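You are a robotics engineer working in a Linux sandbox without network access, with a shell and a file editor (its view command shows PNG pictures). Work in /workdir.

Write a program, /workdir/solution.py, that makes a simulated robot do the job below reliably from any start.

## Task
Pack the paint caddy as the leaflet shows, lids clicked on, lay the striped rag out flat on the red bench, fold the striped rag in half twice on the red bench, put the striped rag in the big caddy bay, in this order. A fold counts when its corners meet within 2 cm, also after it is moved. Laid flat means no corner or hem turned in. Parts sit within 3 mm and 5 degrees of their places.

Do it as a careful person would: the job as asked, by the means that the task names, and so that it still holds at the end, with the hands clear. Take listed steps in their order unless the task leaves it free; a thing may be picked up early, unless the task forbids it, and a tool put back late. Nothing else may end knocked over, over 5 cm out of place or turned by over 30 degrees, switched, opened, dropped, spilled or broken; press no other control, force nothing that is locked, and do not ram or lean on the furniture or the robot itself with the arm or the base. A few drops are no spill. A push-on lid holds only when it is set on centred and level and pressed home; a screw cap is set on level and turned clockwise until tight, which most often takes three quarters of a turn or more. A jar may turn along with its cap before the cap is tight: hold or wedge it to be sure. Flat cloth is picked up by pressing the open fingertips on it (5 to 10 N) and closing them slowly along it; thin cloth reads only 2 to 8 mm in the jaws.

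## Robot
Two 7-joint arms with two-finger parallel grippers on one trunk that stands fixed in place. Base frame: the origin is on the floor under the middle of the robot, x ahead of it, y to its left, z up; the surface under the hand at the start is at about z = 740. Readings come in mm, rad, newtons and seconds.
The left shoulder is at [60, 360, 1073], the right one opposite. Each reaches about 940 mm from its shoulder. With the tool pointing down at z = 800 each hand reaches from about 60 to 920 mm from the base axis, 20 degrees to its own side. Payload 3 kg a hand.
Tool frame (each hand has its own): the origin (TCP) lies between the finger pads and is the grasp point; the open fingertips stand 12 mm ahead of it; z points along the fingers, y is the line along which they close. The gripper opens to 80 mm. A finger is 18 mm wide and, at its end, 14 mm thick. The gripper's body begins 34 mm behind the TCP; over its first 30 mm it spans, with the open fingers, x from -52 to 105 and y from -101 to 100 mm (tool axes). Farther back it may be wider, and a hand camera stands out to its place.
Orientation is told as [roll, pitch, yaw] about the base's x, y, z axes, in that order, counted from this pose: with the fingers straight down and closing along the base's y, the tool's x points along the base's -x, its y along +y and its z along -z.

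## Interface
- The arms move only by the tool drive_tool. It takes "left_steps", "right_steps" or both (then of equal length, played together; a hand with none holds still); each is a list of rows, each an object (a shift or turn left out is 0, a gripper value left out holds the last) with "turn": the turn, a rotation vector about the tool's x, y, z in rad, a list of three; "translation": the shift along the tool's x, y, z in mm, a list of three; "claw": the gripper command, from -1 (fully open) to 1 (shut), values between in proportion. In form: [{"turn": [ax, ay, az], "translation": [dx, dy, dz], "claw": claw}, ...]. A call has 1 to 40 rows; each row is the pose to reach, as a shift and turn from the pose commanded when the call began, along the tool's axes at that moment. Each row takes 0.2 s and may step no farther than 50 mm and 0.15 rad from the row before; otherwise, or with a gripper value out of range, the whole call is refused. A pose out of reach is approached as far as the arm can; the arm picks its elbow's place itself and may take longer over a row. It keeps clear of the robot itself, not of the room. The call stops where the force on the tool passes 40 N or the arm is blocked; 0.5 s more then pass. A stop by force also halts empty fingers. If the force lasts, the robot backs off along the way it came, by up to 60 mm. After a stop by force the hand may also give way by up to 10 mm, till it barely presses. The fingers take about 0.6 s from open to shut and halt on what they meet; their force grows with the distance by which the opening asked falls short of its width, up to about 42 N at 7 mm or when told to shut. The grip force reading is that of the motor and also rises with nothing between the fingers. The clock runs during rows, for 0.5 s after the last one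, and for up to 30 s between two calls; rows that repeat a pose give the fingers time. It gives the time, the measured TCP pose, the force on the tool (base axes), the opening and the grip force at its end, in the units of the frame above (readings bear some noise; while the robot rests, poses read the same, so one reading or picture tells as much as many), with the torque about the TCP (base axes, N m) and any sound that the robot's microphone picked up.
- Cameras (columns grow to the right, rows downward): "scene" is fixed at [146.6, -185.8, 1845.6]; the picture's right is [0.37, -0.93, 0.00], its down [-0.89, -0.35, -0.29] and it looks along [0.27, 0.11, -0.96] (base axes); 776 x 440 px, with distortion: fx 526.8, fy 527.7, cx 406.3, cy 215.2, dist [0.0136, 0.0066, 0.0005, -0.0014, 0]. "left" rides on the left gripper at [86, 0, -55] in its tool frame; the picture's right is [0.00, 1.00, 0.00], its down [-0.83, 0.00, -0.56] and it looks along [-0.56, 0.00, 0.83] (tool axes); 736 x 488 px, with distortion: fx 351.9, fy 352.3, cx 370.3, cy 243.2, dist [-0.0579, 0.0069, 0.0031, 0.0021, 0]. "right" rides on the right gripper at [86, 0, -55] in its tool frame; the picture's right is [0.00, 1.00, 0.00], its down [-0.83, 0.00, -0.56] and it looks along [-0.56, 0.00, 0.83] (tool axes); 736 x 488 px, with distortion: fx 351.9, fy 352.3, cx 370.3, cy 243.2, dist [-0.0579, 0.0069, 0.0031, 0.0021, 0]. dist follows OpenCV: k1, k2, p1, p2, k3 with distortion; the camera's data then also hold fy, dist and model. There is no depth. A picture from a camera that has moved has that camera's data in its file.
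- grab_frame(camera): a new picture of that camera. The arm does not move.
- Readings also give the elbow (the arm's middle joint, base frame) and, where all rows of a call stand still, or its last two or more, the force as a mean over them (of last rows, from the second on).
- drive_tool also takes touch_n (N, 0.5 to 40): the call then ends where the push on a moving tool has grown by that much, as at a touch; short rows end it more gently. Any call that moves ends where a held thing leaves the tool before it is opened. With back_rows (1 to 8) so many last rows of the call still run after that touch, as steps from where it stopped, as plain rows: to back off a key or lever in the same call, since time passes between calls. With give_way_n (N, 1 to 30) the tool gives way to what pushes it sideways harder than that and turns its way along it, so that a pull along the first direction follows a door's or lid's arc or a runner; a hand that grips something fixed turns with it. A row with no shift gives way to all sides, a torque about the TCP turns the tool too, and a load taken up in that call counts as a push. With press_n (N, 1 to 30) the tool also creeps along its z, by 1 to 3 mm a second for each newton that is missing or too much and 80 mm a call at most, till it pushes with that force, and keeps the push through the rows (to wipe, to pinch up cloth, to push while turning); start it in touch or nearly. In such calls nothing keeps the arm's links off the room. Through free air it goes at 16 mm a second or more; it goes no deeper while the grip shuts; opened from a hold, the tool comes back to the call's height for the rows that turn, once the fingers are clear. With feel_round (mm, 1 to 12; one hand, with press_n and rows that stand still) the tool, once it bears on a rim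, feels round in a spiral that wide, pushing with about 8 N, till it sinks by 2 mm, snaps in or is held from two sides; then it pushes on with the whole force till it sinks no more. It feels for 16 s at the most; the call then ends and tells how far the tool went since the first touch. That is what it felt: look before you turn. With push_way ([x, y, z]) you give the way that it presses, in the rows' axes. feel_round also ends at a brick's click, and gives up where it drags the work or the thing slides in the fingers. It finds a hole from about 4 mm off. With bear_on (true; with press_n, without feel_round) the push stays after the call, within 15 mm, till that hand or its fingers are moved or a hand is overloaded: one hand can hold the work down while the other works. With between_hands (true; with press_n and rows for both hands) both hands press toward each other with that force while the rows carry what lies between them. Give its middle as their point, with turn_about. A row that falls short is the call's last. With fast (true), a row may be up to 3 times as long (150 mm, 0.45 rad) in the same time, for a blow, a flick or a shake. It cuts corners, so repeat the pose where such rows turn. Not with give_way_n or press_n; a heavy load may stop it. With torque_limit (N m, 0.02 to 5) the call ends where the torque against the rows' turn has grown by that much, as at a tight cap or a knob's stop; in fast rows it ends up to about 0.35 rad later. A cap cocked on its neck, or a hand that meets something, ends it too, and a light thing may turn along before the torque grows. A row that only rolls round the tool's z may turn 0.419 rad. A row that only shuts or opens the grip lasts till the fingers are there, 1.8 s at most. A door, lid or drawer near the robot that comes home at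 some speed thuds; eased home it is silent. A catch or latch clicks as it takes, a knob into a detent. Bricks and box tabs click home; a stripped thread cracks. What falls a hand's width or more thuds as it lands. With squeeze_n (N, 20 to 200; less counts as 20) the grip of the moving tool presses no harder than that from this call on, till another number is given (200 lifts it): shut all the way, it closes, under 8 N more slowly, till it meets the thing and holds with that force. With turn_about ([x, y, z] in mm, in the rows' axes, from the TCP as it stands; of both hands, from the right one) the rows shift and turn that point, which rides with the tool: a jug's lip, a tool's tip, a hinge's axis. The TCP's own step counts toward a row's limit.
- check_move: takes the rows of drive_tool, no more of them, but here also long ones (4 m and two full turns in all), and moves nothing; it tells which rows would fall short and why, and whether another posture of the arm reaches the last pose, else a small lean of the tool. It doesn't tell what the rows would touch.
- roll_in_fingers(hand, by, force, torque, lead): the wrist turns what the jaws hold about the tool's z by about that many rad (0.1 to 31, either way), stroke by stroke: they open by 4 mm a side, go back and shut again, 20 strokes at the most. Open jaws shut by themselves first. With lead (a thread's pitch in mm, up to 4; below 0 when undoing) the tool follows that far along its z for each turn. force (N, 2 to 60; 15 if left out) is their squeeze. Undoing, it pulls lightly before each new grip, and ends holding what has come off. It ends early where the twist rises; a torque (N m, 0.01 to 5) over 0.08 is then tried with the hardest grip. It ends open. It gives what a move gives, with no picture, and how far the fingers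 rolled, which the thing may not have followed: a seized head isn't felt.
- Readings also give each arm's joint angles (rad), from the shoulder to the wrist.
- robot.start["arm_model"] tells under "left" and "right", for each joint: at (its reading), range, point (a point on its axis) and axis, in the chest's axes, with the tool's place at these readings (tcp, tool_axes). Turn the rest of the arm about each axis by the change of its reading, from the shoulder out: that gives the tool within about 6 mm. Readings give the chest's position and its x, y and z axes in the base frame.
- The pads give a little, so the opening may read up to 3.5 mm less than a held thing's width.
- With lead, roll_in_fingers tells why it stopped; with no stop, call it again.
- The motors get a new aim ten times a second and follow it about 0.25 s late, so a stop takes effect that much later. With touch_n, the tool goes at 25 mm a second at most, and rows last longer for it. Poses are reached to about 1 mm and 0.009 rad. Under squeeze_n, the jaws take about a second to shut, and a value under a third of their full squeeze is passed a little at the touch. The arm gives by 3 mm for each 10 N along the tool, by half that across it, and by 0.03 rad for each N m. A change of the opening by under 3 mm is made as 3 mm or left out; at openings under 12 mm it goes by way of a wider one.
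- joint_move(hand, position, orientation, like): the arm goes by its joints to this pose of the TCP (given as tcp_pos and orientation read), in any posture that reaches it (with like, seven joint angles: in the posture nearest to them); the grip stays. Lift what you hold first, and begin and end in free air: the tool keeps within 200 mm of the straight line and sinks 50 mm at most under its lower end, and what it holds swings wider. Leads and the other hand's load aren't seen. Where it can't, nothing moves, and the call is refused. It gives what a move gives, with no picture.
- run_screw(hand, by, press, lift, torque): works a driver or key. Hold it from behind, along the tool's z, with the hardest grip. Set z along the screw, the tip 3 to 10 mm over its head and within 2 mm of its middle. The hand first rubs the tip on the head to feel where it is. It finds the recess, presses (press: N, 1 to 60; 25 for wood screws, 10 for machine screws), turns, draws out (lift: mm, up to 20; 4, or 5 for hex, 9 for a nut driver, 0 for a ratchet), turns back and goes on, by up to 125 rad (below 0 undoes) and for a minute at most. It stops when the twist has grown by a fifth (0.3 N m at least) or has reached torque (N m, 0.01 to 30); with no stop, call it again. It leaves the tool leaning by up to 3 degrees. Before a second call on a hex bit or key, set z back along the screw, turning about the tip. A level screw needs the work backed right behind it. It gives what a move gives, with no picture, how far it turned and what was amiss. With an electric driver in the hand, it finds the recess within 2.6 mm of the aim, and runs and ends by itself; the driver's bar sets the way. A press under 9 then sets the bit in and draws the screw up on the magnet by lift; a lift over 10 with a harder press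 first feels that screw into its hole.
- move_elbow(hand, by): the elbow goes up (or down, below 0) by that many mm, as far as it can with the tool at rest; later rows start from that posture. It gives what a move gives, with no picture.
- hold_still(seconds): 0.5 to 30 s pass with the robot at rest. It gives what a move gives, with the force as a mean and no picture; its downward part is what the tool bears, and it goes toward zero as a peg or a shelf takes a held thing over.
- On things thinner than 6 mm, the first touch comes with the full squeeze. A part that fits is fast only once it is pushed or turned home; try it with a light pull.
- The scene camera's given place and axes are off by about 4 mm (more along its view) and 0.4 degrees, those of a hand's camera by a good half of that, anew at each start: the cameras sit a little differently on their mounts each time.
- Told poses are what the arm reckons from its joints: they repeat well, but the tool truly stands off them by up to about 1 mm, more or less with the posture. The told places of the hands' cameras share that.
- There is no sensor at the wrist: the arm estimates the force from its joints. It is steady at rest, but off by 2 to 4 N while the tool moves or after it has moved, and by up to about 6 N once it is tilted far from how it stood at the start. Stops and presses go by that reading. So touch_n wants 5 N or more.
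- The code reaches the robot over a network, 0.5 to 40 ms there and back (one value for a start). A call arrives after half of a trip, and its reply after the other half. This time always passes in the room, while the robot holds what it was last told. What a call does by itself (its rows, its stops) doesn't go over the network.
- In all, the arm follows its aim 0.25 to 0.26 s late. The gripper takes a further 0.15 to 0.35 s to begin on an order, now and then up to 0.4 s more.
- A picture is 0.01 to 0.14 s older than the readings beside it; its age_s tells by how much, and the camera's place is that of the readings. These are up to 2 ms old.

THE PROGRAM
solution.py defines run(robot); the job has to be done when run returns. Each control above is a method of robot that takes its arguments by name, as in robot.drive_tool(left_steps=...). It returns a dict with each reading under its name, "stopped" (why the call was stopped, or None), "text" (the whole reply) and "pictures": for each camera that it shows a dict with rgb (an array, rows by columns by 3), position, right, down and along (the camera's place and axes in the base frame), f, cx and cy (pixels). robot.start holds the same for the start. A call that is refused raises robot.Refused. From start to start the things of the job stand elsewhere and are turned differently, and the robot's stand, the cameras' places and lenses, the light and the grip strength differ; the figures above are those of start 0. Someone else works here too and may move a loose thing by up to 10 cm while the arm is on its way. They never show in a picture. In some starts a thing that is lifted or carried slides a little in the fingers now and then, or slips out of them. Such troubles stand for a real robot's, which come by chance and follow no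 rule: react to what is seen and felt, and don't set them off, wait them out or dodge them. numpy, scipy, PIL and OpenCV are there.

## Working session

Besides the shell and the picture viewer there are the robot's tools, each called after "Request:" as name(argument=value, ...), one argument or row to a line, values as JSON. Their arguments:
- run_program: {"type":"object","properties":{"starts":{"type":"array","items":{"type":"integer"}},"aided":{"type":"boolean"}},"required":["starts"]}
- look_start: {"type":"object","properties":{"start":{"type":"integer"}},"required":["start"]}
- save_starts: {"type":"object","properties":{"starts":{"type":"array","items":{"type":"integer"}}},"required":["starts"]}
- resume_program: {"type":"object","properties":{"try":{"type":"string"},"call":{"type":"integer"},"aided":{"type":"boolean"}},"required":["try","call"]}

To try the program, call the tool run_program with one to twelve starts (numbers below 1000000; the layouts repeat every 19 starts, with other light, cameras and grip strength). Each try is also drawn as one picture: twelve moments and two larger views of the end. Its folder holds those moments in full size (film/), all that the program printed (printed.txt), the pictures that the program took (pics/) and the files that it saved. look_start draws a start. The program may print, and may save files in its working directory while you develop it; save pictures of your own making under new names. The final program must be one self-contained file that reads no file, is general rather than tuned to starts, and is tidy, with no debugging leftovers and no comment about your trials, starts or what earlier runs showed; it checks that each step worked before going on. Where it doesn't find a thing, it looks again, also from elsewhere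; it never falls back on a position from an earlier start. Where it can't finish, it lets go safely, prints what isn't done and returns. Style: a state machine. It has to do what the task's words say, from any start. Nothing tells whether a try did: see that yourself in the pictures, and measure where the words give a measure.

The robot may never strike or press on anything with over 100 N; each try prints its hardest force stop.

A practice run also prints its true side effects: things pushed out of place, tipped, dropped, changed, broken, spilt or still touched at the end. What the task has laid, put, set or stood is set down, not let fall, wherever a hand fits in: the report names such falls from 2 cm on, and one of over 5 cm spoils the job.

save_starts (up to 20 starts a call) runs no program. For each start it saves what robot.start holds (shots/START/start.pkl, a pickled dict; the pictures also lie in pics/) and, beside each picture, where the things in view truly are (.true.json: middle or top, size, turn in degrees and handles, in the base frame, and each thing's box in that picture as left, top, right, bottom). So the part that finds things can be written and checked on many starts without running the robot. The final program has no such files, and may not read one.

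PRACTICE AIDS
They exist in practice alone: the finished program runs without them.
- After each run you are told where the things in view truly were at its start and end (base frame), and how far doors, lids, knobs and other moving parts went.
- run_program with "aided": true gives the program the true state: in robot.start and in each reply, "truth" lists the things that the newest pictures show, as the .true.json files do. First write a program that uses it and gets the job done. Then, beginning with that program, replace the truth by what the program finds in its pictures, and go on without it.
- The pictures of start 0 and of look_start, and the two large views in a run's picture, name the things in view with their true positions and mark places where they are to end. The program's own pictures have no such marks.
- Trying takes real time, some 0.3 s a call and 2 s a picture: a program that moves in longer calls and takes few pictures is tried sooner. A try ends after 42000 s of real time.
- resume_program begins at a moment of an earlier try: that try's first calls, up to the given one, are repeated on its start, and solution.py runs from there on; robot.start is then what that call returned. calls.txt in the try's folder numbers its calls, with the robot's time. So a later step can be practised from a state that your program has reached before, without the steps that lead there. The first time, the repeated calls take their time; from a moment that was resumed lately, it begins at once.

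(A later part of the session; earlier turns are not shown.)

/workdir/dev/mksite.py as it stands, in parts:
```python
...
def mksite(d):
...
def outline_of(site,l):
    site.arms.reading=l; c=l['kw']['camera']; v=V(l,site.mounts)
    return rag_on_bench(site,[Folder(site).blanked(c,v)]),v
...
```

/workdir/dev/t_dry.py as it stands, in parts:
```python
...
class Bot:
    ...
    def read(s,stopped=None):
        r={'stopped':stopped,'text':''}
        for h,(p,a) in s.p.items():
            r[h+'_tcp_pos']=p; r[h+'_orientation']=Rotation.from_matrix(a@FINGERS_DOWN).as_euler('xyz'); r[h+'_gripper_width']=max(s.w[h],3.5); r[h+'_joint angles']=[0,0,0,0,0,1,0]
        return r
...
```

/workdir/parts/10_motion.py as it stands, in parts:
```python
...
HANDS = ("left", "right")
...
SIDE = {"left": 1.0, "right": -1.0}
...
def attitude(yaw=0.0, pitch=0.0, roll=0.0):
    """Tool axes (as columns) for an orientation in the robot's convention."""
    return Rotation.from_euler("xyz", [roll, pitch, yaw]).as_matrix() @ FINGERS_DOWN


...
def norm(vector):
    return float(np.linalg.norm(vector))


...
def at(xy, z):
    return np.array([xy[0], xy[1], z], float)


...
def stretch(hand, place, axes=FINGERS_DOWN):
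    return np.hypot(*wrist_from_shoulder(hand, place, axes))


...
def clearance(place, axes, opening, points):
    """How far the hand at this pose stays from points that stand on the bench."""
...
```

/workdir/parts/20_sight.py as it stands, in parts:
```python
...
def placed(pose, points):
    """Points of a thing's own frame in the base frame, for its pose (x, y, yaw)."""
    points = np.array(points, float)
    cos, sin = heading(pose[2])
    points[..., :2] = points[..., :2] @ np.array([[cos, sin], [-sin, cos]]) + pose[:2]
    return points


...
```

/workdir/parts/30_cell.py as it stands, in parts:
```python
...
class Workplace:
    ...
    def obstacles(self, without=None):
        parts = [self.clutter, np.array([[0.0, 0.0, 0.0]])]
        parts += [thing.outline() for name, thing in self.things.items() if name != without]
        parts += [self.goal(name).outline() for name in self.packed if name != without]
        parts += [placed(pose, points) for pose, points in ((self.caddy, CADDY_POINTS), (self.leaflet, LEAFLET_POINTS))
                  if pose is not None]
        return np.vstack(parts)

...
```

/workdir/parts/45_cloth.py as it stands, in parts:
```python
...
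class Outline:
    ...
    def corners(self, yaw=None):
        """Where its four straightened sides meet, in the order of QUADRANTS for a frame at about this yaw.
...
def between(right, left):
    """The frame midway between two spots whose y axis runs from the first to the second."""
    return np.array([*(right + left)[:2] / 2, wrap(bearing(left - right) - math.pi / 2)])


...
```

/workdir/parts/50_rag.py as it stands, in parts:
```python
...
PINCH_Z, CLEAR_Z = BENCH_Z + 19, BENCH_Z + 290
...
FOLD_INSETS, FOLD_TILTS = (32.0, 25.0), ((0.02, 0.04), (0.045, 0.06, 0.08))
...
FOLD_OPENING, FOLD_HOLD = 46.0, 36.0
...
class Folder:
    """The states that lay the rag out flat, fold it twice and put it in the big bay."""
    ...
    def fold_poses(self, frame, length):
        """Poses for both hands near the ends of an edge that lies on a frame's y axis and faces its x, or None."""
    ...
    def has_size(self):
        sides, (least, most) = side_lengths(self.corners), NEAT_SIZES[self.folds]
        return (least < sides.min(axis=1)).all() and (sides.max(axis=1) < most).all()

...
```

```bash
cd /workdir && cat dev/mksite.py dev/lib.py; sed -n 1,80p dev/t_dry.py; grep -E "^(==|RAG|QUAD|TRUE|CRASH|Setback|SITE)" data/062_start217/printed.txt | cut -c1-200 | grep -B6 -A2 FOLD_TWICE
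```

```text
from lib import *
def mksite(d):
    f=d+'/site.pkl'
    S=states(d)
    site=fake_site(S[0][1]); site.packed=set(PARTS)
    if not os.path.exists(f):
        R=[l for s,l in S if s==S[0][0]]
        site.find_furniture([V(l) for l in R[:-6]])
        cal=lambda ls,c:max((calibrate([V(l) for l in ls],c,dp) for dp in (-8,0,8)),key=lambda r:r[2])
        fit={h:cal([l for l in R[-6:] if l['kw']['camera']==h],site.caddy) for h in HANDS}
        t=tr(next(l for s,l in S if s.startswith('READ_RAG')),'paint caddy'); c=np.array([*t.get('centre',t.get('top'))[:2],fit['right'][1][2]])
        pickle.dump(dict(bench=site.bench,leaflet=site.leaflet,caddy=c,mounts={h:fit[h][0] for h in HANDS}),open(f,'wb'))
    site.__dict__.update(pickle.load(open(f,'rb')))
    return site,S
def outline_of(site,l):
    site.arms.reading=l; c=l['kw']['camera']; v=V(l,site.mounts)
    return rag_on_bench(site,[Folder(site).blanked(c,v)]),v
def code(d):
    s,_=mksite(d); a=lambda v:f'np.array({np.round(v,5).tolist()})'
    return f"""
def dev_site(robot):
    robot.start = robot.hold_still(seconds=0.5); site = Workplace(robot); site.packed = set(PARTS)
    site.bench, site.caddy, site.leaflet = {a(s.bench)}, {a(s.caddy)}, {a(s.leaflet)}
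    site.mounts = dict(right={a(s.mounts['right'])}, left={a(s.mounts['left'])})
    site.gains = dict(right={a(gains_of(d+'/pics','right'))}, left={a(gains_of(d+'/pics','left'))})
    return site
"""
if __name__=='__main__':
    if len(sys.argv)==2: open('/workdir/dev/site.py.txt','w').write(code(sys.argv[1]))
    else:
        for d in sys.argv[1:]: mksite(d)
import sys,time,collections,functools; sys.path.insert(0,'/workdir/dev')
from rl import *; from mont import mont
for _f in sorted(glob.glob('/workdir/parts/*.py')): exec(compile(open(_f).read(),_f,'exec'))
np.set_printoptions(precision=2,suppress=True,linewidth=200)
PAL=np.array([(0,0,0),(90,90,150),(0,0,255),(120,170,200),(255,255,255),(0,128,255),(0,255,255),(255,80,0),(0,200,0),(90,90,90)],np.uint8)
@functools.cache
def gains_of(d,c):
    f=sorted(p for p in glob.glob(f'{d}/*_{c}.png') if not os.path.basename(p).startswith('000'))[0]
    return white_balance(cv2.imread(f)[:,:,::-1])
def V(l,m=np.zeros(6)):
    c=l['kw']['camera']; pic=getpic(l)
    v=View(pic,l[c+'_gripper_width'],m[c] if isinstance(m,dict) else m,gains_of(os.path.dirname(l['png']),c)); v.rgb=pic['rgb']; return v
def both(v): return [v.rgb[::-1,::-1,::-1],PAL[v.classes][::-1,::-1]]
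class Fake: pass
def fake_site(l):
    r=Fake(); r.start=l; return Workplace(r)
from lib import *
import traceback
def layout(s):
    T={}
    for f in glob.glob(f'/workdir/shots/{s}/pics/*.true.json'):
        j=json.load(open(f)); j=j if isinstance(j,list) else j.get('things',j)
        T.update({t['name']:t for t in j})
    return T
LF=[(262,235),(232,177),(234,220),(233,207),(188,229),(259,282),(191,151),(245,240),(241,248),(166,132),(193,166),(244,255),(240,297),(216,140),(228,175),(223,160),(223,215),(205,259),(246,254)]
class Bot:
    class Refused(Exception): pass
    def __init__(s):
        s.p={h:PARKING[h] for h in HANDS}; s.w={h:80 for h in HANDS}; s.start=s.read(); s.t=0; s.worst={}; s.state=''
    def read(s,stopped=None):
        r={'stopped':stopped,'text':''}
        for h,(p,a) in s.p.items():
            r[h+'_tcp_pos']=p; r[h+'_orientation']=Rotation.from_matrix(a@FINGERS_DOWN).as_euler('xyz'); r[h+'_gripper_width']=max(s.w[h],3.5); r[h+'_joint angles']=[0,0,0,0,0,1,0]
        return r
    def drive_tool(s,**kw):
        for h in HANDS:
            p,a=s.p[h]
            for st in kw.get(h+'_steps',[]):
                q,b=p+a@st['translation'],a@turned(st['turn'])
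                assert norm(q-s.p[h][0])<=50 and norm(turn_between(b,s.p[h][1]))<=.15
                s.p[h]=q,b
                if 'claw' in st: s.w[h]=(1-st['claw'])*40
                for k,v in (('far',stretch(h,q,b)-700),('near',235-stretch(h,q,b)),('twist',100*(abs(angles(h,q,b)[1])-2.7)),('hit',-clearance(q,b,s.w[h],s.obs))):
                    if v>0: s.worst[s.state,h,k]=max(s.worst.get((s.state,h,k),0),round(v))
        s.t+=.5+.2*len(kw.get('left_steps') or kw['right_steps'])
        return s.read('the force on the tool' if kw.get('touch_n')==5 else None)
def poly(site,pts,stripe=0.0):
    g=Grid(site.bench,640,2.0); m=cv2.fillPoly(np.zeros(g.xy.shape[:2],np.uint8),[((np.array(pts)-g.origin)/2)[:,::-1].round().astype(np.int32)],1)>0
    return Outline(g,m,(g.xy@heading(stripe+math.pi/2))%48<8,m|~m)
def dry(s,verbose=False):
    T=layout(s); b=Bot(); site=Workplace(b); f=Folder(site)
    xy=lambda t:np.array(t.get('centre',t.get('top')))[:2]
    cad=xy(next(t for n,t in T.items() if n=='paint caddy')); site.caddy=at(cad,0); site.bench=at(cad+(155,275),0)
    site.leaflet=at(cad+LF[s%19]-(0,210),0)
    site.packed=set(PARTS); site.mounts={h:np.zeros(6) for h in HANDS}; b.obs=site.obstacles()
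    rag=T['striped rag']; c=np.array(rag['own_corners'])[:,:2]; f.spot=np.array(rag['centre'][:2])
    site.look=lambda h:None; site.find_caddy_from_above=lambda:site.look_at("right", at(placed(site.caddy, BAY_MIDDLE + (50, 0)), CADDY_FLOOR), 330, attitude(site.caddy[2], 0.5))
    cur=[poly(site,[c[2],c[2]-(280,0),c[2]-(300,60),c[2]-(280,120),c[2]-(40,140),c[2]-(0,90)])]; lanes=[]
    def see(hand,spot,distance):
        site.look_at(hand,at(spot+(0.2*distance,0),740),distance,attitude(0,.5))
        f.outline=cur[0]; return cur[0]
    f.see=see; dr=f.drape; chir=(-1)**(s//19+s)*CH
    def drape(frame,ways,path,size,*a,**k):
        l=dr(frame,ways,path,size,*a,**k); lanes.append(((l-site.caddy)*(1,1,57.3)).round().astype(int).tolist())
        way=-np.sign(within(l,f.spot)[0]); lanes[-1].append(int(way))
        if path is TRAIL_PATH: cur[0]=poly(site,placed(l,[(0,0),(-240,90),(-480,0),(-240,-90)]),l[2]+chir*.6); lanes.pop()
        elif path is SPAN_PATH: cur[0]=poly(site,placed(l,[(0,255),(-way*230,105),(-way*170,0),(-way*230,-105),(0,-255)]),l[2]+math.pi/2+(way*.57 if LONG else -way*.57)); lanes.pop()
        else: d,e=size[0]-28,214; cur[0]=poly(site,placed(l,[(way*18,e),(-way*d,e),(-way*d,-e),(way*18,-e)]),l[2]+math.pi/2)
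        return l
    f.drape=drape
    def fa(frame,l,reach):
        d,e=((218,146),(148,109))[f.folds]; cur[0]=poly(site,placed(l,[(0,e),(d,e),(d,-e),(0,-e)])); return l
    f.find_again=fa; f.misfit=lambda loft:0; f.left_behind=lambda s:False; ne=f.is_neat; f.is_neat=lambda loft=1:ne(loft) and f.spreads>=int(os.environ.get('SP',1)); f.fold_once=f.fold_twice=f.fold_over; tu=f.turn_rag
    def turn():
        r=tu(); cur[0]=poly(site,placed(at(f.spot,f.yaw),QUADRANTS*(74,109))); return r
    f.turn_rag=turn; sh=f.iron_hem
    def stroke(l,g,i,onward):
        sh(l,g,i,onward); d,e=((218,146),(148,109))[f.folds-1]; cur[0]=poly(site,placed(subframe(l,-onward,0),[(0,e),(d,e),(d,-e),(0,-e)])); lanes[-1].append(round(onward))
    f.iron_hem=stroke
    pp=f.pinch_pose
    def pinch_pose(hand,spot,yaw,*a):
        r=pp(hand,spot,yaw,*a)
        if not r: print('  nopinch',b.state,hand,spot.round(),[(l,round(stretch(hand,at(spot,PINCH_Z),attitude(yaw,-l))),round(clearance(at(spot,PINCH_Z),attitude(yaw,-l),46,b.obs))) for l in (a[0] if a else (0,.15,-.15,.3,-.3))])
        return r
    f.pinch_pose=pinch_pose
    st=State.READ_RAG; n=0
    try:
        while st is not State.CHECK_BAY and n<22:
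            if verbose: print(st.name,None if f.corners is None else f.corners.round().tolist())
            b.state=st.name; n+=1; st=getattr(f,st.name.lower())()
    except Setback as e: print('  SETBACK',b.state,e)
    print(LONG,s,site.bench[:2],n,round(b.t),str(lanes).replace(' ',''),' '.join(f'{k[0][:7]}/{k[1][0]}/{k[2]}={v}' for k,v in b.worst.items()))
import lib; lib.print=lambda *a:None; lib.match_pattern=lambda v,p,z,m,*a:(m,1)
for LONG,CH in eval(os.environ.get("K","((1,1),(1,-1),(0,1))")):
    for s in map(int,sys.argv[1:] or range(19)): dry(s,'V' in os.environ)
RAG hands [[29.0, 112.0, 39.0], [29.0, -117.0, 33.0]]
RAG gone [[3, -150, 12], [11, 134, 19], [-1, 141, 6], [2, -153, 1]] 0.51 19.0 w [40.0, 39.7] # 325
RAG stroked [[-3, -151, 6], [2, 137, 15], [-3, 141, 5], [1, -154, 1]] 0.51 15.0 w [80.0, 79.7] # 334
== READ_RAG  1099
QUAD 1 True [[300.0, 295.0], [218.0, 218.0]] [2.0, 3.0, 1.0, 2.0] 1.001 [16.0, 16.0, 10.0, 16.0]  lifts 4
TRUE 1 [[489, 311, 746], [776, 283, 755], [780, 288, 745], [486, 308, 741]] xy 295 3d 295 0.51 755.0
== FOLD_TWICE  1106
== HANG_RAG  1106
== HANG_RAG  1271
--
RAG hands [[27.0, 112.0, 35.0], [26.0, -118.0, 33.0]]
RAG gone [[0, 142, 8], [0, -151, 1], [2, -149, 17], [22, 122, 25]] 0.51 25.0 w [40.0, 39.7] # 920
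RAG stroked [[0, 142, 7], [-5, -150, 1], [-6, -148, 2], [9, 135, 23]] 0.51 23.0 w [80.0, 80.0] # 929
== READ_RAG  4864
QUAD 1 True [[299.0, 293.0], [219.0, 219.0]] [4.0, 3.0, 2.0, 2.0] 1.0 [16.0, 16.0, 18.0, 16.0]  lifts 23
TRUE 1 [[771, 287, 747], [480, 312, 741], [482, 313, 742], [764, 278, 763]] xy 292 3d 292 0.51 763.0
== FOLD_TWICE  4871
== HANG_RAG  4871
== HANG_RAG  5051
```

```bash
cd /workdir/dev && cat > t_l8.py <<'E'
from mksite import *
for d in sorted(glob.glob('/workdir/data/062_start*')):
    site,S=mksite(d)
    print(d[-3:], int(d[-3:])%19, site.bench.round(2), site.caddy.round(2), site.leaflet.round(2))
E
time python3 t_l8.py; ls ../shots | head -40
```

```text
211 2 [622.  24.   0.] [ 465. -248.   -0.] [ 702.   -228.     -0.14]
213 4 [718. -76.   0.] [ 565. -349.    0.] [ 758.   -348.      0.14]
214 5 [718. -28.   0.] [ 564. -299.   -0.] [ 826.   -212.     -0.14]
216 7 [718.  24.   0.] [ 565.   -249.      0.01] [ 806.   -212.     -0.21]
217 8 [770.  76.   0.] [ 615. -199.   -0.] [ 866.   -192.      0.07]
218 9 [666. -72.   0.] [ 515. -349.    0.] [ 682.   -412.     -0.03]
219 10 [618. -24.   0.] [ 465.   -298.     -0.01] [ 658.   -340.     -0.03]
220 11 [618. -76.   0.] [ 465. -349.    0.] [ 714.   -288.     -0.24]
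222 13 [722.  76.   0.] [ 565. -199.    0.] [ 786.   -296.      0.28]
223 14 [670. -76.   0.] [ 515.   -348.     -0.01] [ 750.   -364.     -0.14]
224 15 [770.  76.   0.] [ 615.   -199.      0.01] [ 842.   -244.      0.07]
225 16 [ 718. -128.    0.] [ 565. -400.    0.] [ 794.   -388.     -0.17]
0
1
10
11
12
13
14
15
16
17
18
2
3
4
5
6
7
8
9
real	0m38.691s
user	0m46.478s
sys	0m2.856s
```

View /workdir/data/062_start217/film.png

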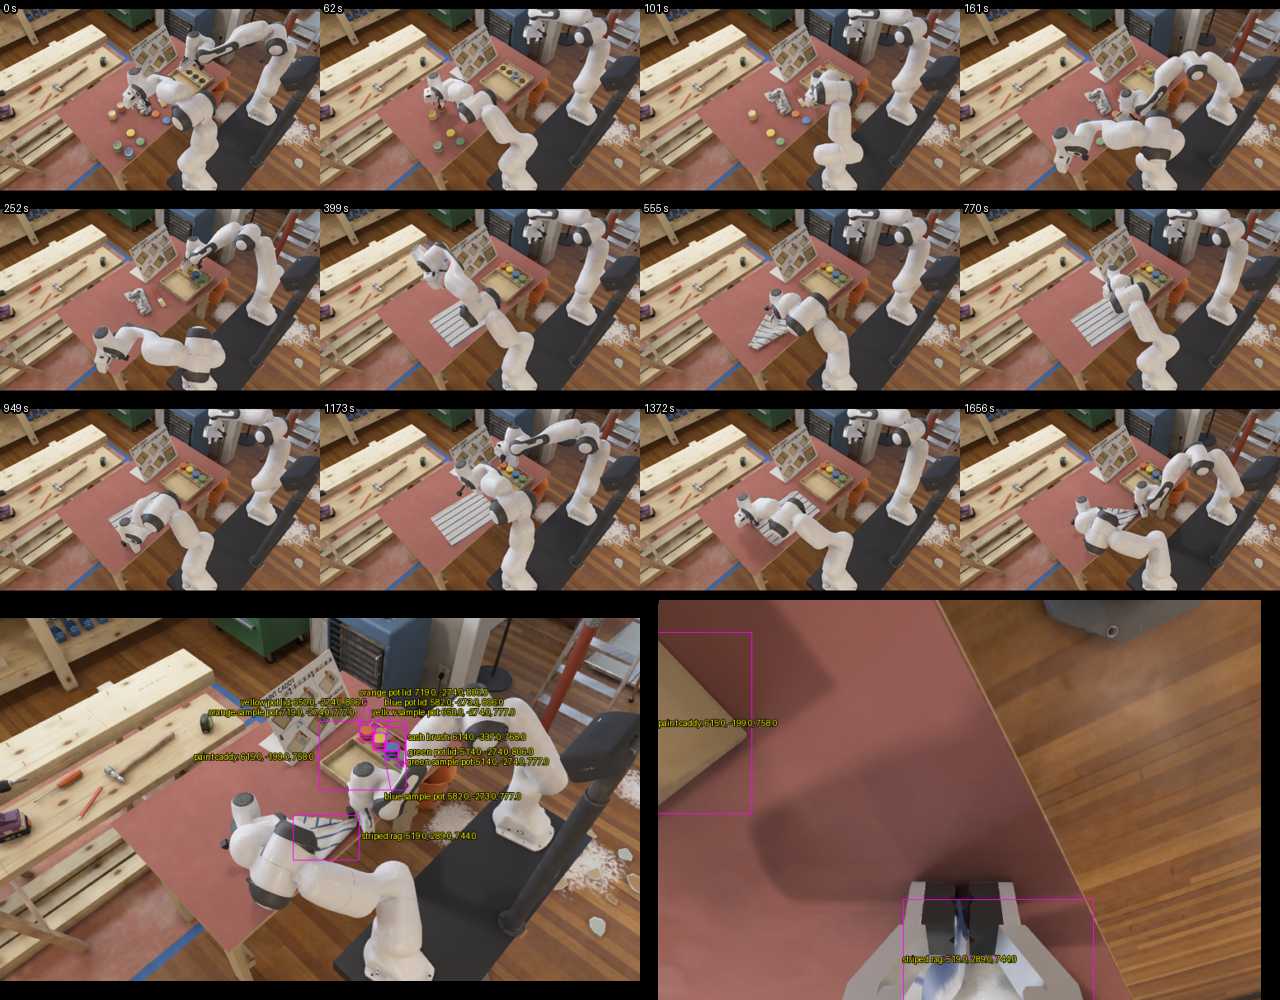

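```bash
cd /workdir/dev && cat > t_l8.py <<'E'
from mksite import *
for d in ('062_start217','062_start224'):
    site,S=mksite('/workdir/data/'+d); f=Folder(site); P=site.obstacles()
    for i,(s,l) in enumerate(S):
        if s.startswith('FOLD') and not S[i-1][0]==s:
            pass
    txt=open('/workdir/data/'+d+'/printed.txt').read().splitlines()
    last=[(s,l) for k,(s,l) in enumerate(S) if s.startswith('READ_RAG') and 'png' in l and l['kw'].get('camera')=='left']
    for s,l in last:
        try: o,v=outline_of(site,l)
        except Setback: continue
        for folds,yaw in ((0,None),(1,0.0)):
            f.folds=folds; f.outline=o; f.corners=c=o.corners(yaw)
            if f.has_size():
                src=between(c[1],c[2]); L=norm(c[2]-c[1])
                print(d,s,folds,c.round().tolist(),'yaw',round(src[2]*57.3),f.fold_poses(src,L) is not None)
                if f.fold_poses(src,L) is None:
                  for hand in HANDS:
                    spot = placed(src, (FOLD_OPENING / 2 - FOLD_HOLD, SIDE[hand] * (L / 2 - FOLD_INSETS[folds])))
                    print('    ',hand,spot.round(),[(le,round(stretch(hand,at(spot,PINCH_Z),attitude(src[2]-SIDE[hand]*math.pi/2,-le))),round(clearance(at(spot,PINCH_Z),attitude(src[2]-SIDE[hand]*math.pi/2,-le),46,P))) for le in (0,.1,.15,.2,.27,.35,.45,.55)])
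E
time python3 t_l8.py
```

```text
062_start217 READ_RAG  856 0 [[481.0, 498.0], [437.0, 69.0], [731.0, 47.0], [775.0, 479.0]] yaw -94 True
062_start217 READ_RAG  856 0 [[482.0, 498.0], [438.0, 69.0], [731.0, 46.0], [775.0, 479.0]] yaw -95 True
062_start217 READ_RAG  927 0 [[482.0, 497.0], [437.0, 68.0], [731.0, 47.0], [776.0, 479.0]] yaw -94 True
062_start217 READ_RAG  927 0 [[481.0, 498.0], [438.0, 69.0], [731.0, 46.0], [775.0, 479.0]] yaw -95 True
062_start217 READ_RAG  1099 1 [[469.0, 94.0], [768.0, 72.0], [782.0, 289.0], [488.0, 311.0]] yaw -4 False
     left [768. 265.] [(0, 635, 140), (0.1, 634, 156), (0.15, 634, 159), (0.2, 634, 161), (0.27, 635, 168), (0.35, 636, 170), (0.45, 638, 181), (0.55, 641, 188)]
     right [757.  97.] [(0, 753, 30), (0.1, 742, 22), (0.15, 737, 20), (0.2, 732, 18), (0.27, 726, 15), (0.35, 719, 11), (0.45, 712, 4), (0.55, 706, -4)]
062_start217 READ_RAG  1099 1 [[471.0, 94.0], [768.0, 71.0], [782.0, 289.0], [486.0, 310.0]] yaw -4 False
     left [768. 265.] [(0, 635, 139), (0.1, 634, 155), (0.15, 634, 159), (0.2, 634, 160), (0.27, 635, 167), (0.35, 636, 170), (0.45, 638, 181), (0.55, 641, 188)]
     right [756.  97.] [(0, 753, 29), (0.1, 741, 22), (0.15, 736, 20), (0.2, 731, 18), (0.27, 725, 15), (0.35, 718, 10), (0.45, 711, 3), (0.55, 705, -4)]
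062_start217 READ_RAG  2358 0 [[481.0, 493.0], [434.0, 61.0], [728.0, 30.0], [776.0, 463.0]] yaw -96 True
062_start217 READ_RAG  2358 0 [[480.0, 492.0], [434.0, 63.0], [727.0, 28.0], [774.0, 463.0]] yaw -97 True
062_start217 READ_RAG  2433 0 [[481.0, 493.0], [434.0, 61.0], [727.0, 30.0], [776.0, 463.0]] yaw -96 True
062_start217 READ_RAG  2433 0 [[480.0, 492.0], [435.0, 63.0], [727.0, 27.0], [775.0, 462.0]] yaw -97 True
062_start217 READ_RAG  2594 0 [[492.0, 497.0], [457.0, 63.0], [752.0, 41.0], [788.0, 475.0]] yaw -94 True
062_start217 READ_RAG  2594 0 [[492.0, 497.0], [457.0, 64.0], [752.0, 40.0], [787.0, 475.0]] yaw -95 True
062_start217 READ_RAG  2666 0 [[491.0, 497.0], [458.0, 63.0], [752.0, 41.0], [788.0, 475.0]] yaw -94 True
062_start217 READ_RAG  2666 0 [[490.0, 497.0], [458.0, 64.0], [751.0, 40.0], [787.0, 475.0]] yaw -95 True
062_start217 READ_RAG  2827 0 [[496.0, 508.0], [436.0, 78.0], [728.0, 35.0], [790.0, 468.0]] yaw -98 True
062_start217 READ_RAG  2827 0 [[496.0, 507.0], [436.0, 79.0], [727.0, 34.0], [789.0, 468.0]] yaw -99 True
062_start217 READ_RAG  2902 0 [[492.0, 509.0], [437.0, 77.0], [727.0, 36.0], [789.0, 470.0]] yaw -98 True
062_start217 READ_RAG  2902 0 [[492.0, 509.0], [438.0, 78.0], [727.0, 36.0], [788.0, 470.0]] yaw -98 True
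062_start217 READ_RAG  3358 0 [[483.0, 470.0], [424.0, 49.0], [708.0, -2.0], [780.0, 429.0]] yaw -100 False
     left [679.  17.] [(0, 629, 0), (0.1, 647, 0), (0.15, 657, 0), (0.2, 667, -1), (0.27, 681, -1), (0.35, 698, -1), (0.45, 719, -1), (0.55, 740, -8)]
     right [458.  56.] [(0, 499, 34), (0.1, 490, 34), (0.15, 486, 34), (0.2, 482, 34), (0.27, 477, 34), (0.35, 472, 34), (0.45, 467, 35), (0.55, 463, 36)]
062_start217 READ_RAG  3358 0 [[481.0, 470.0], [426.0, 48.0], [707.0, -3.0], [779.0, 428.0]] yaw -100 False
     left [678.  16.] [(0, 629, 0), (0.1, 647, 0), (0.15, 657, 0), (0.2, 667, -1), (0.27, 681, -2), (0.35, 698, -2), (0.45, 719, -2), (0.55, 740, -8)]
     right [460.  55.] [(0, 500, 33), (0.1, 490, 33), (0.15, 486, 33), (0.2, 482, 33), (0.27, 477, 33), (0.35, 472, 33), (0.45, 467, 34), (0.55, 463, 35)]
062_start217 READ_RAG  3358 0 [[483.0, 469.0], [424.0, 48.0], [708.0, -3.0], [779.0, 428.0]] yaw -100 False
     left [679.  15.] [(0, 629, -1), (0.1, 648, -1), (0.15, 658, -1), (0.2, 667, -2), (0.27, 682, -2), (0.35, 698, -2), (0.45, 720, -2), (0.55, 741, -7)]
     right [458.  55.] [(0, 499, 33), (0.1, 489, 33), (0.15, 485, 33), (0.2, 481, 33), (0.27, 476, 34), (0.35, 471, 34), (0.45, 466, 34), (0.55, 463, 37)]
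062_start217 READ_RAG  3436 0 [[483.0, 469.0], [421.0, 43.0], [707.0, -1.0], [779.0, 429.0]] yaw -99 False
     left [678.  17.] [(0, 628, 1), (0.1, 646, 0), (0.15, 656, 0), (0.2, 666, 0), (0.27, 680, 0), (0.35, 696, 0), (0.45, 717, -1), (0.55, 739, -7)]
     right [454.  51.] [(0, 493, 30), (0.1, 483, 30), (0.15, 479, 30), (0.2, 475, 30), (0.27, 469, 30), (0.35, 464, 30), (0.45, 459, 30), (0.55, 455, 37)]
062_start217 READ_RAG  3436 0 [[483.0, 469.0], [421.0, 45.0], [707.0, -1.0], [779.0, 429.0]] yaw -99 False
     left [678.  17.] [(0, 628, 1), (0.1, 646, 0), (0.15, 656, -1), (0.2, 666, -1), (0.27, 680, -1), (0.35, 697, -1), (0.45, 718, -1), (0.55, 739, -7)]
     right [455.  53.] [(0, 495, 32), (0.1, 485, 32), (0.15, 481, 32), (0.2, 476, 32), (0.27, 471, 32), (0.35, 466, 32), (0.45, 461, 32), (0.55, 457, 38)]
062_start217 READ_RAG  3436 0 [[484.0, 469.0], [421.0, 43.0], [708.0, -1.0], [780.0, 429.0]] yaw -99 False
     left [679.  17.] [(0, 629, 1), (0.1, 647, 0), (0.15, 657, 0), (0.2, 667, 0), (0.27, 681, 0), (0.35, 697, 0), (0.45, 718, -1), (0.55, 740, -6)]
     right [455.  51.] [(0, 494, 31), (0.1, 484, 31), (0.15, 479, 31), (0.2, 475, 31), (0.27, 470, 31), (0.35, 465, 31), (0.45, 459, 31), (0.55, 456, 37)]
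062_start217 READ_RAG  3588 0 [[487.0, 489.0], [437.0, 58.0], [729.0, 23.0], [783.0, 456.0]] yaw -97 True
062_start217 READ_RAG  3588 0 [[487.0, 489.0], [437.0, 60.0], [729.0, 22.0], [782.0, 455.0]] yaw -97 True
062_start217 READ_RAG  3650 0 [[487.0, 489.0], [436.0, 58.0], [729.0, 23.0], [783.0, 456.0]] yaw -97 True
062_start217 READ_RAG  3650 0 [[487.0, 489.0], [437.0, 60.0], [728.0, 21.0], [783.0, 455.0]] yaw -98 True
062_start217 READ_RAG  4333 0 [[464.0, 499.0], [437.0, 64.0], [729.0, 51.0], [759.0, 483.0]] yaw -93 True
062_start217 READ_RAG  4333 0 [[463.0, 498.0], [437.0, 65.0], [728.0, 49.0], [759.0, 482.0]] yaw -93 True
062_start217 READ_RAG  4410 0 [[469.0, 482.0], [451.0, 46.0], [747.0, 35.0], [763.0, 473.0]] yaw -92 True
062_start217 READ_RAG  4410 0 [[469.0, 482.0], [451.0, 48.0], [747.0, 34.0], [763.0, 473.0]] yaw -93 True
062_start217 READ_RAG  4580 0 [[494.0, 510.0], [453.0, 79.0], [750.0, 52.0], [784.0, 490.0]] yaw -95 True
062_start217 READ_RAG  4580 0 [[494.0, 509.0], [452.0, 79.0], [749.0, 52.0], [784.0, 490.0]] yaw -95 True
062_start217 READ_RAG  4657 0 [[492.0, 511.0], [453.0, 78.0], [750.0, 53.0], [784.0, 490.0]] yaw -95 True
062_start217 READ_RAG  4657 0 [[492.0, 510.0], [453.0, 79.0], [750.0, 53.0], [784.0, 490.0]] yaw -95 True
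062_start217 READ_RAG  4864 1 [[461.0, 97.0], [759.0, 69.0], [774.0, 288.0], [482.0, 314.0]] yaw -4 False
     left [759. 264.] [(0, 627, 140), (0.1, 626, 154), (0.15, 626, 157), (0.2, 626, 159), (0.27, 626, 166), (0.35, 628, 168), (0.45, 630, 179), (0.55, 633, 187)]
     right [747.  95.] [(0, 744, 29), (0.1, 733, 19), (0.15, 728, 17), (0.2, 723, 16), (0.27, 716, 12), (0.35, 710, 8), (0.45, 703, 1), (0.55, 697, -7)]
062_start217 READ_RAG  4864 1 [[464.0, 96.0], [759.0, 69.0], [774.0, 288.0], [480.0, 314.0]] yaw -4 False
     left [759. 264.] [(0, 627, 140), (0.1, 626, 154), (0.15, 626, 157), (0.2, 626, 159), (0.27, 626, 166), (0.35, 628, 168), (0.45, 630, 179), (0.55, 633, 187)]
     right [747.  95.] [(0, 744, 29), (0.1, 733, 19), (0.15, 728, 17), (0.2, 723, 15), (0.27, 716, 12), (0.35, 710, 8), (0.45, 703, 1), (0.55, 697, -7)]
062_start224 READ_RAG  1780 0 [[500.0, 513.0], [430.0, 88.0], [720.0, 32.0], [787.0, 461.0]] yaw -101 True
062_start224 READ_RAG  1780 0 [[500.0, 513.0], [431.0, 88.0], [720.0, 31.0], [788.0, 460.0]] yaw -101 True
062_start224 READ_RAG  1780 0 [[500.0, 513.0], [429.0, 88.0], [719.0, 32.0], [787.0, 461.0]] yaw -101 True
062_start224 READ_RAG  1861 0 [[501.0, 513.0], [430.0, 88.0], [719.0, 31.0], [790.0, 462.0]] yaw -101 True
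062_start224 READ_RAG  1861 0 [[501.0, 513.0], [430.0, 89.0], [719.0, 31.0], [790.0, 462.0]] yaw -101 True
062_start224 READ_RAG  1861 0 [[500.0, 513.0], [429.0, 88.0], [718.0, 32.0], [789.0, 462.0]] yaw -101 True
062_start224 READ_RAG  2048 1 [[423.0, 133.0], [709.0, 76.0], [743.0, 290.0], [448.0, 350.0]] yaw -9 True
062_start224 READ_RAG  2048 1 [[423.0, 133.0], [709.0, 75.0], [743.0, 288.0], [449.0, 350.0]] yaw -9 True
062_start224 READ_RAG  2048 1 [[421.0, 134.0], [708.0, 76.0], [743.0, 291.0], [452.0, 349.0]] yaw -9 True
062_start224 READ_RAG  4087 0 [[483.0, 488.0], [440.0, 57.0], [729.0, 42.0], [774.0, 471.0]] yaw -93 True
062_start224 READ_RAG  4087 0 [[483.0, 489.0], [440.0, 58.0], [730.0, 42.0], [775.0, 471.0]] yaw -93 True
062_start224 READ_RAG  4163 0 [[480.0, 490.0], [439.0, 59.0], [733.0, 37.0], [773.0, 472.0]] yaw -94 True
062_start224 READ_RAG  4163 0 [[480.0, 489.0], [440.0, 60.0], [733.0, 35.0], [773.0, 471.0]] yaw -95 True
062_start224 READ_RAG  4336 0 [[483.0, 496.0], [446.0, 64.0], [740.0, 36.0], [776.0, 471.0]] yaw -95 True
062_start224 READ_RAG  4336 0 [[483.0, 496.0], [446.0, 65.0], [741.0, 35.0], [776.0, 472.0]] yaw -96 True
062_start224 READ_RAG  4414 0 [[483.0, 496.0], [446.0, 64.0], [741.0, 36.0], [776.0, 471.0]] yaw -96 True
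062_start224 READ_RAG  4414 0 [[482.0, 496.0], [447.0, 65.0], [741.0, 35.0], [776.0, 471.0]] yaw -96 True
062_start224 READ_RAG  4605 1 [[430.0, 105.0], [724.0, 66.0], [748.0, 287.0], [450.0, 321.0]] yaw -6 True
062_start224 READ_RAG  4605 1 [[432.0, 105.0], [724.0, 66.0], [748.0, 285.0], [450.0, 322.0]] yaw -6 True
real	0m18.315s
user	0m16.561s
sys	0m2.200s
```

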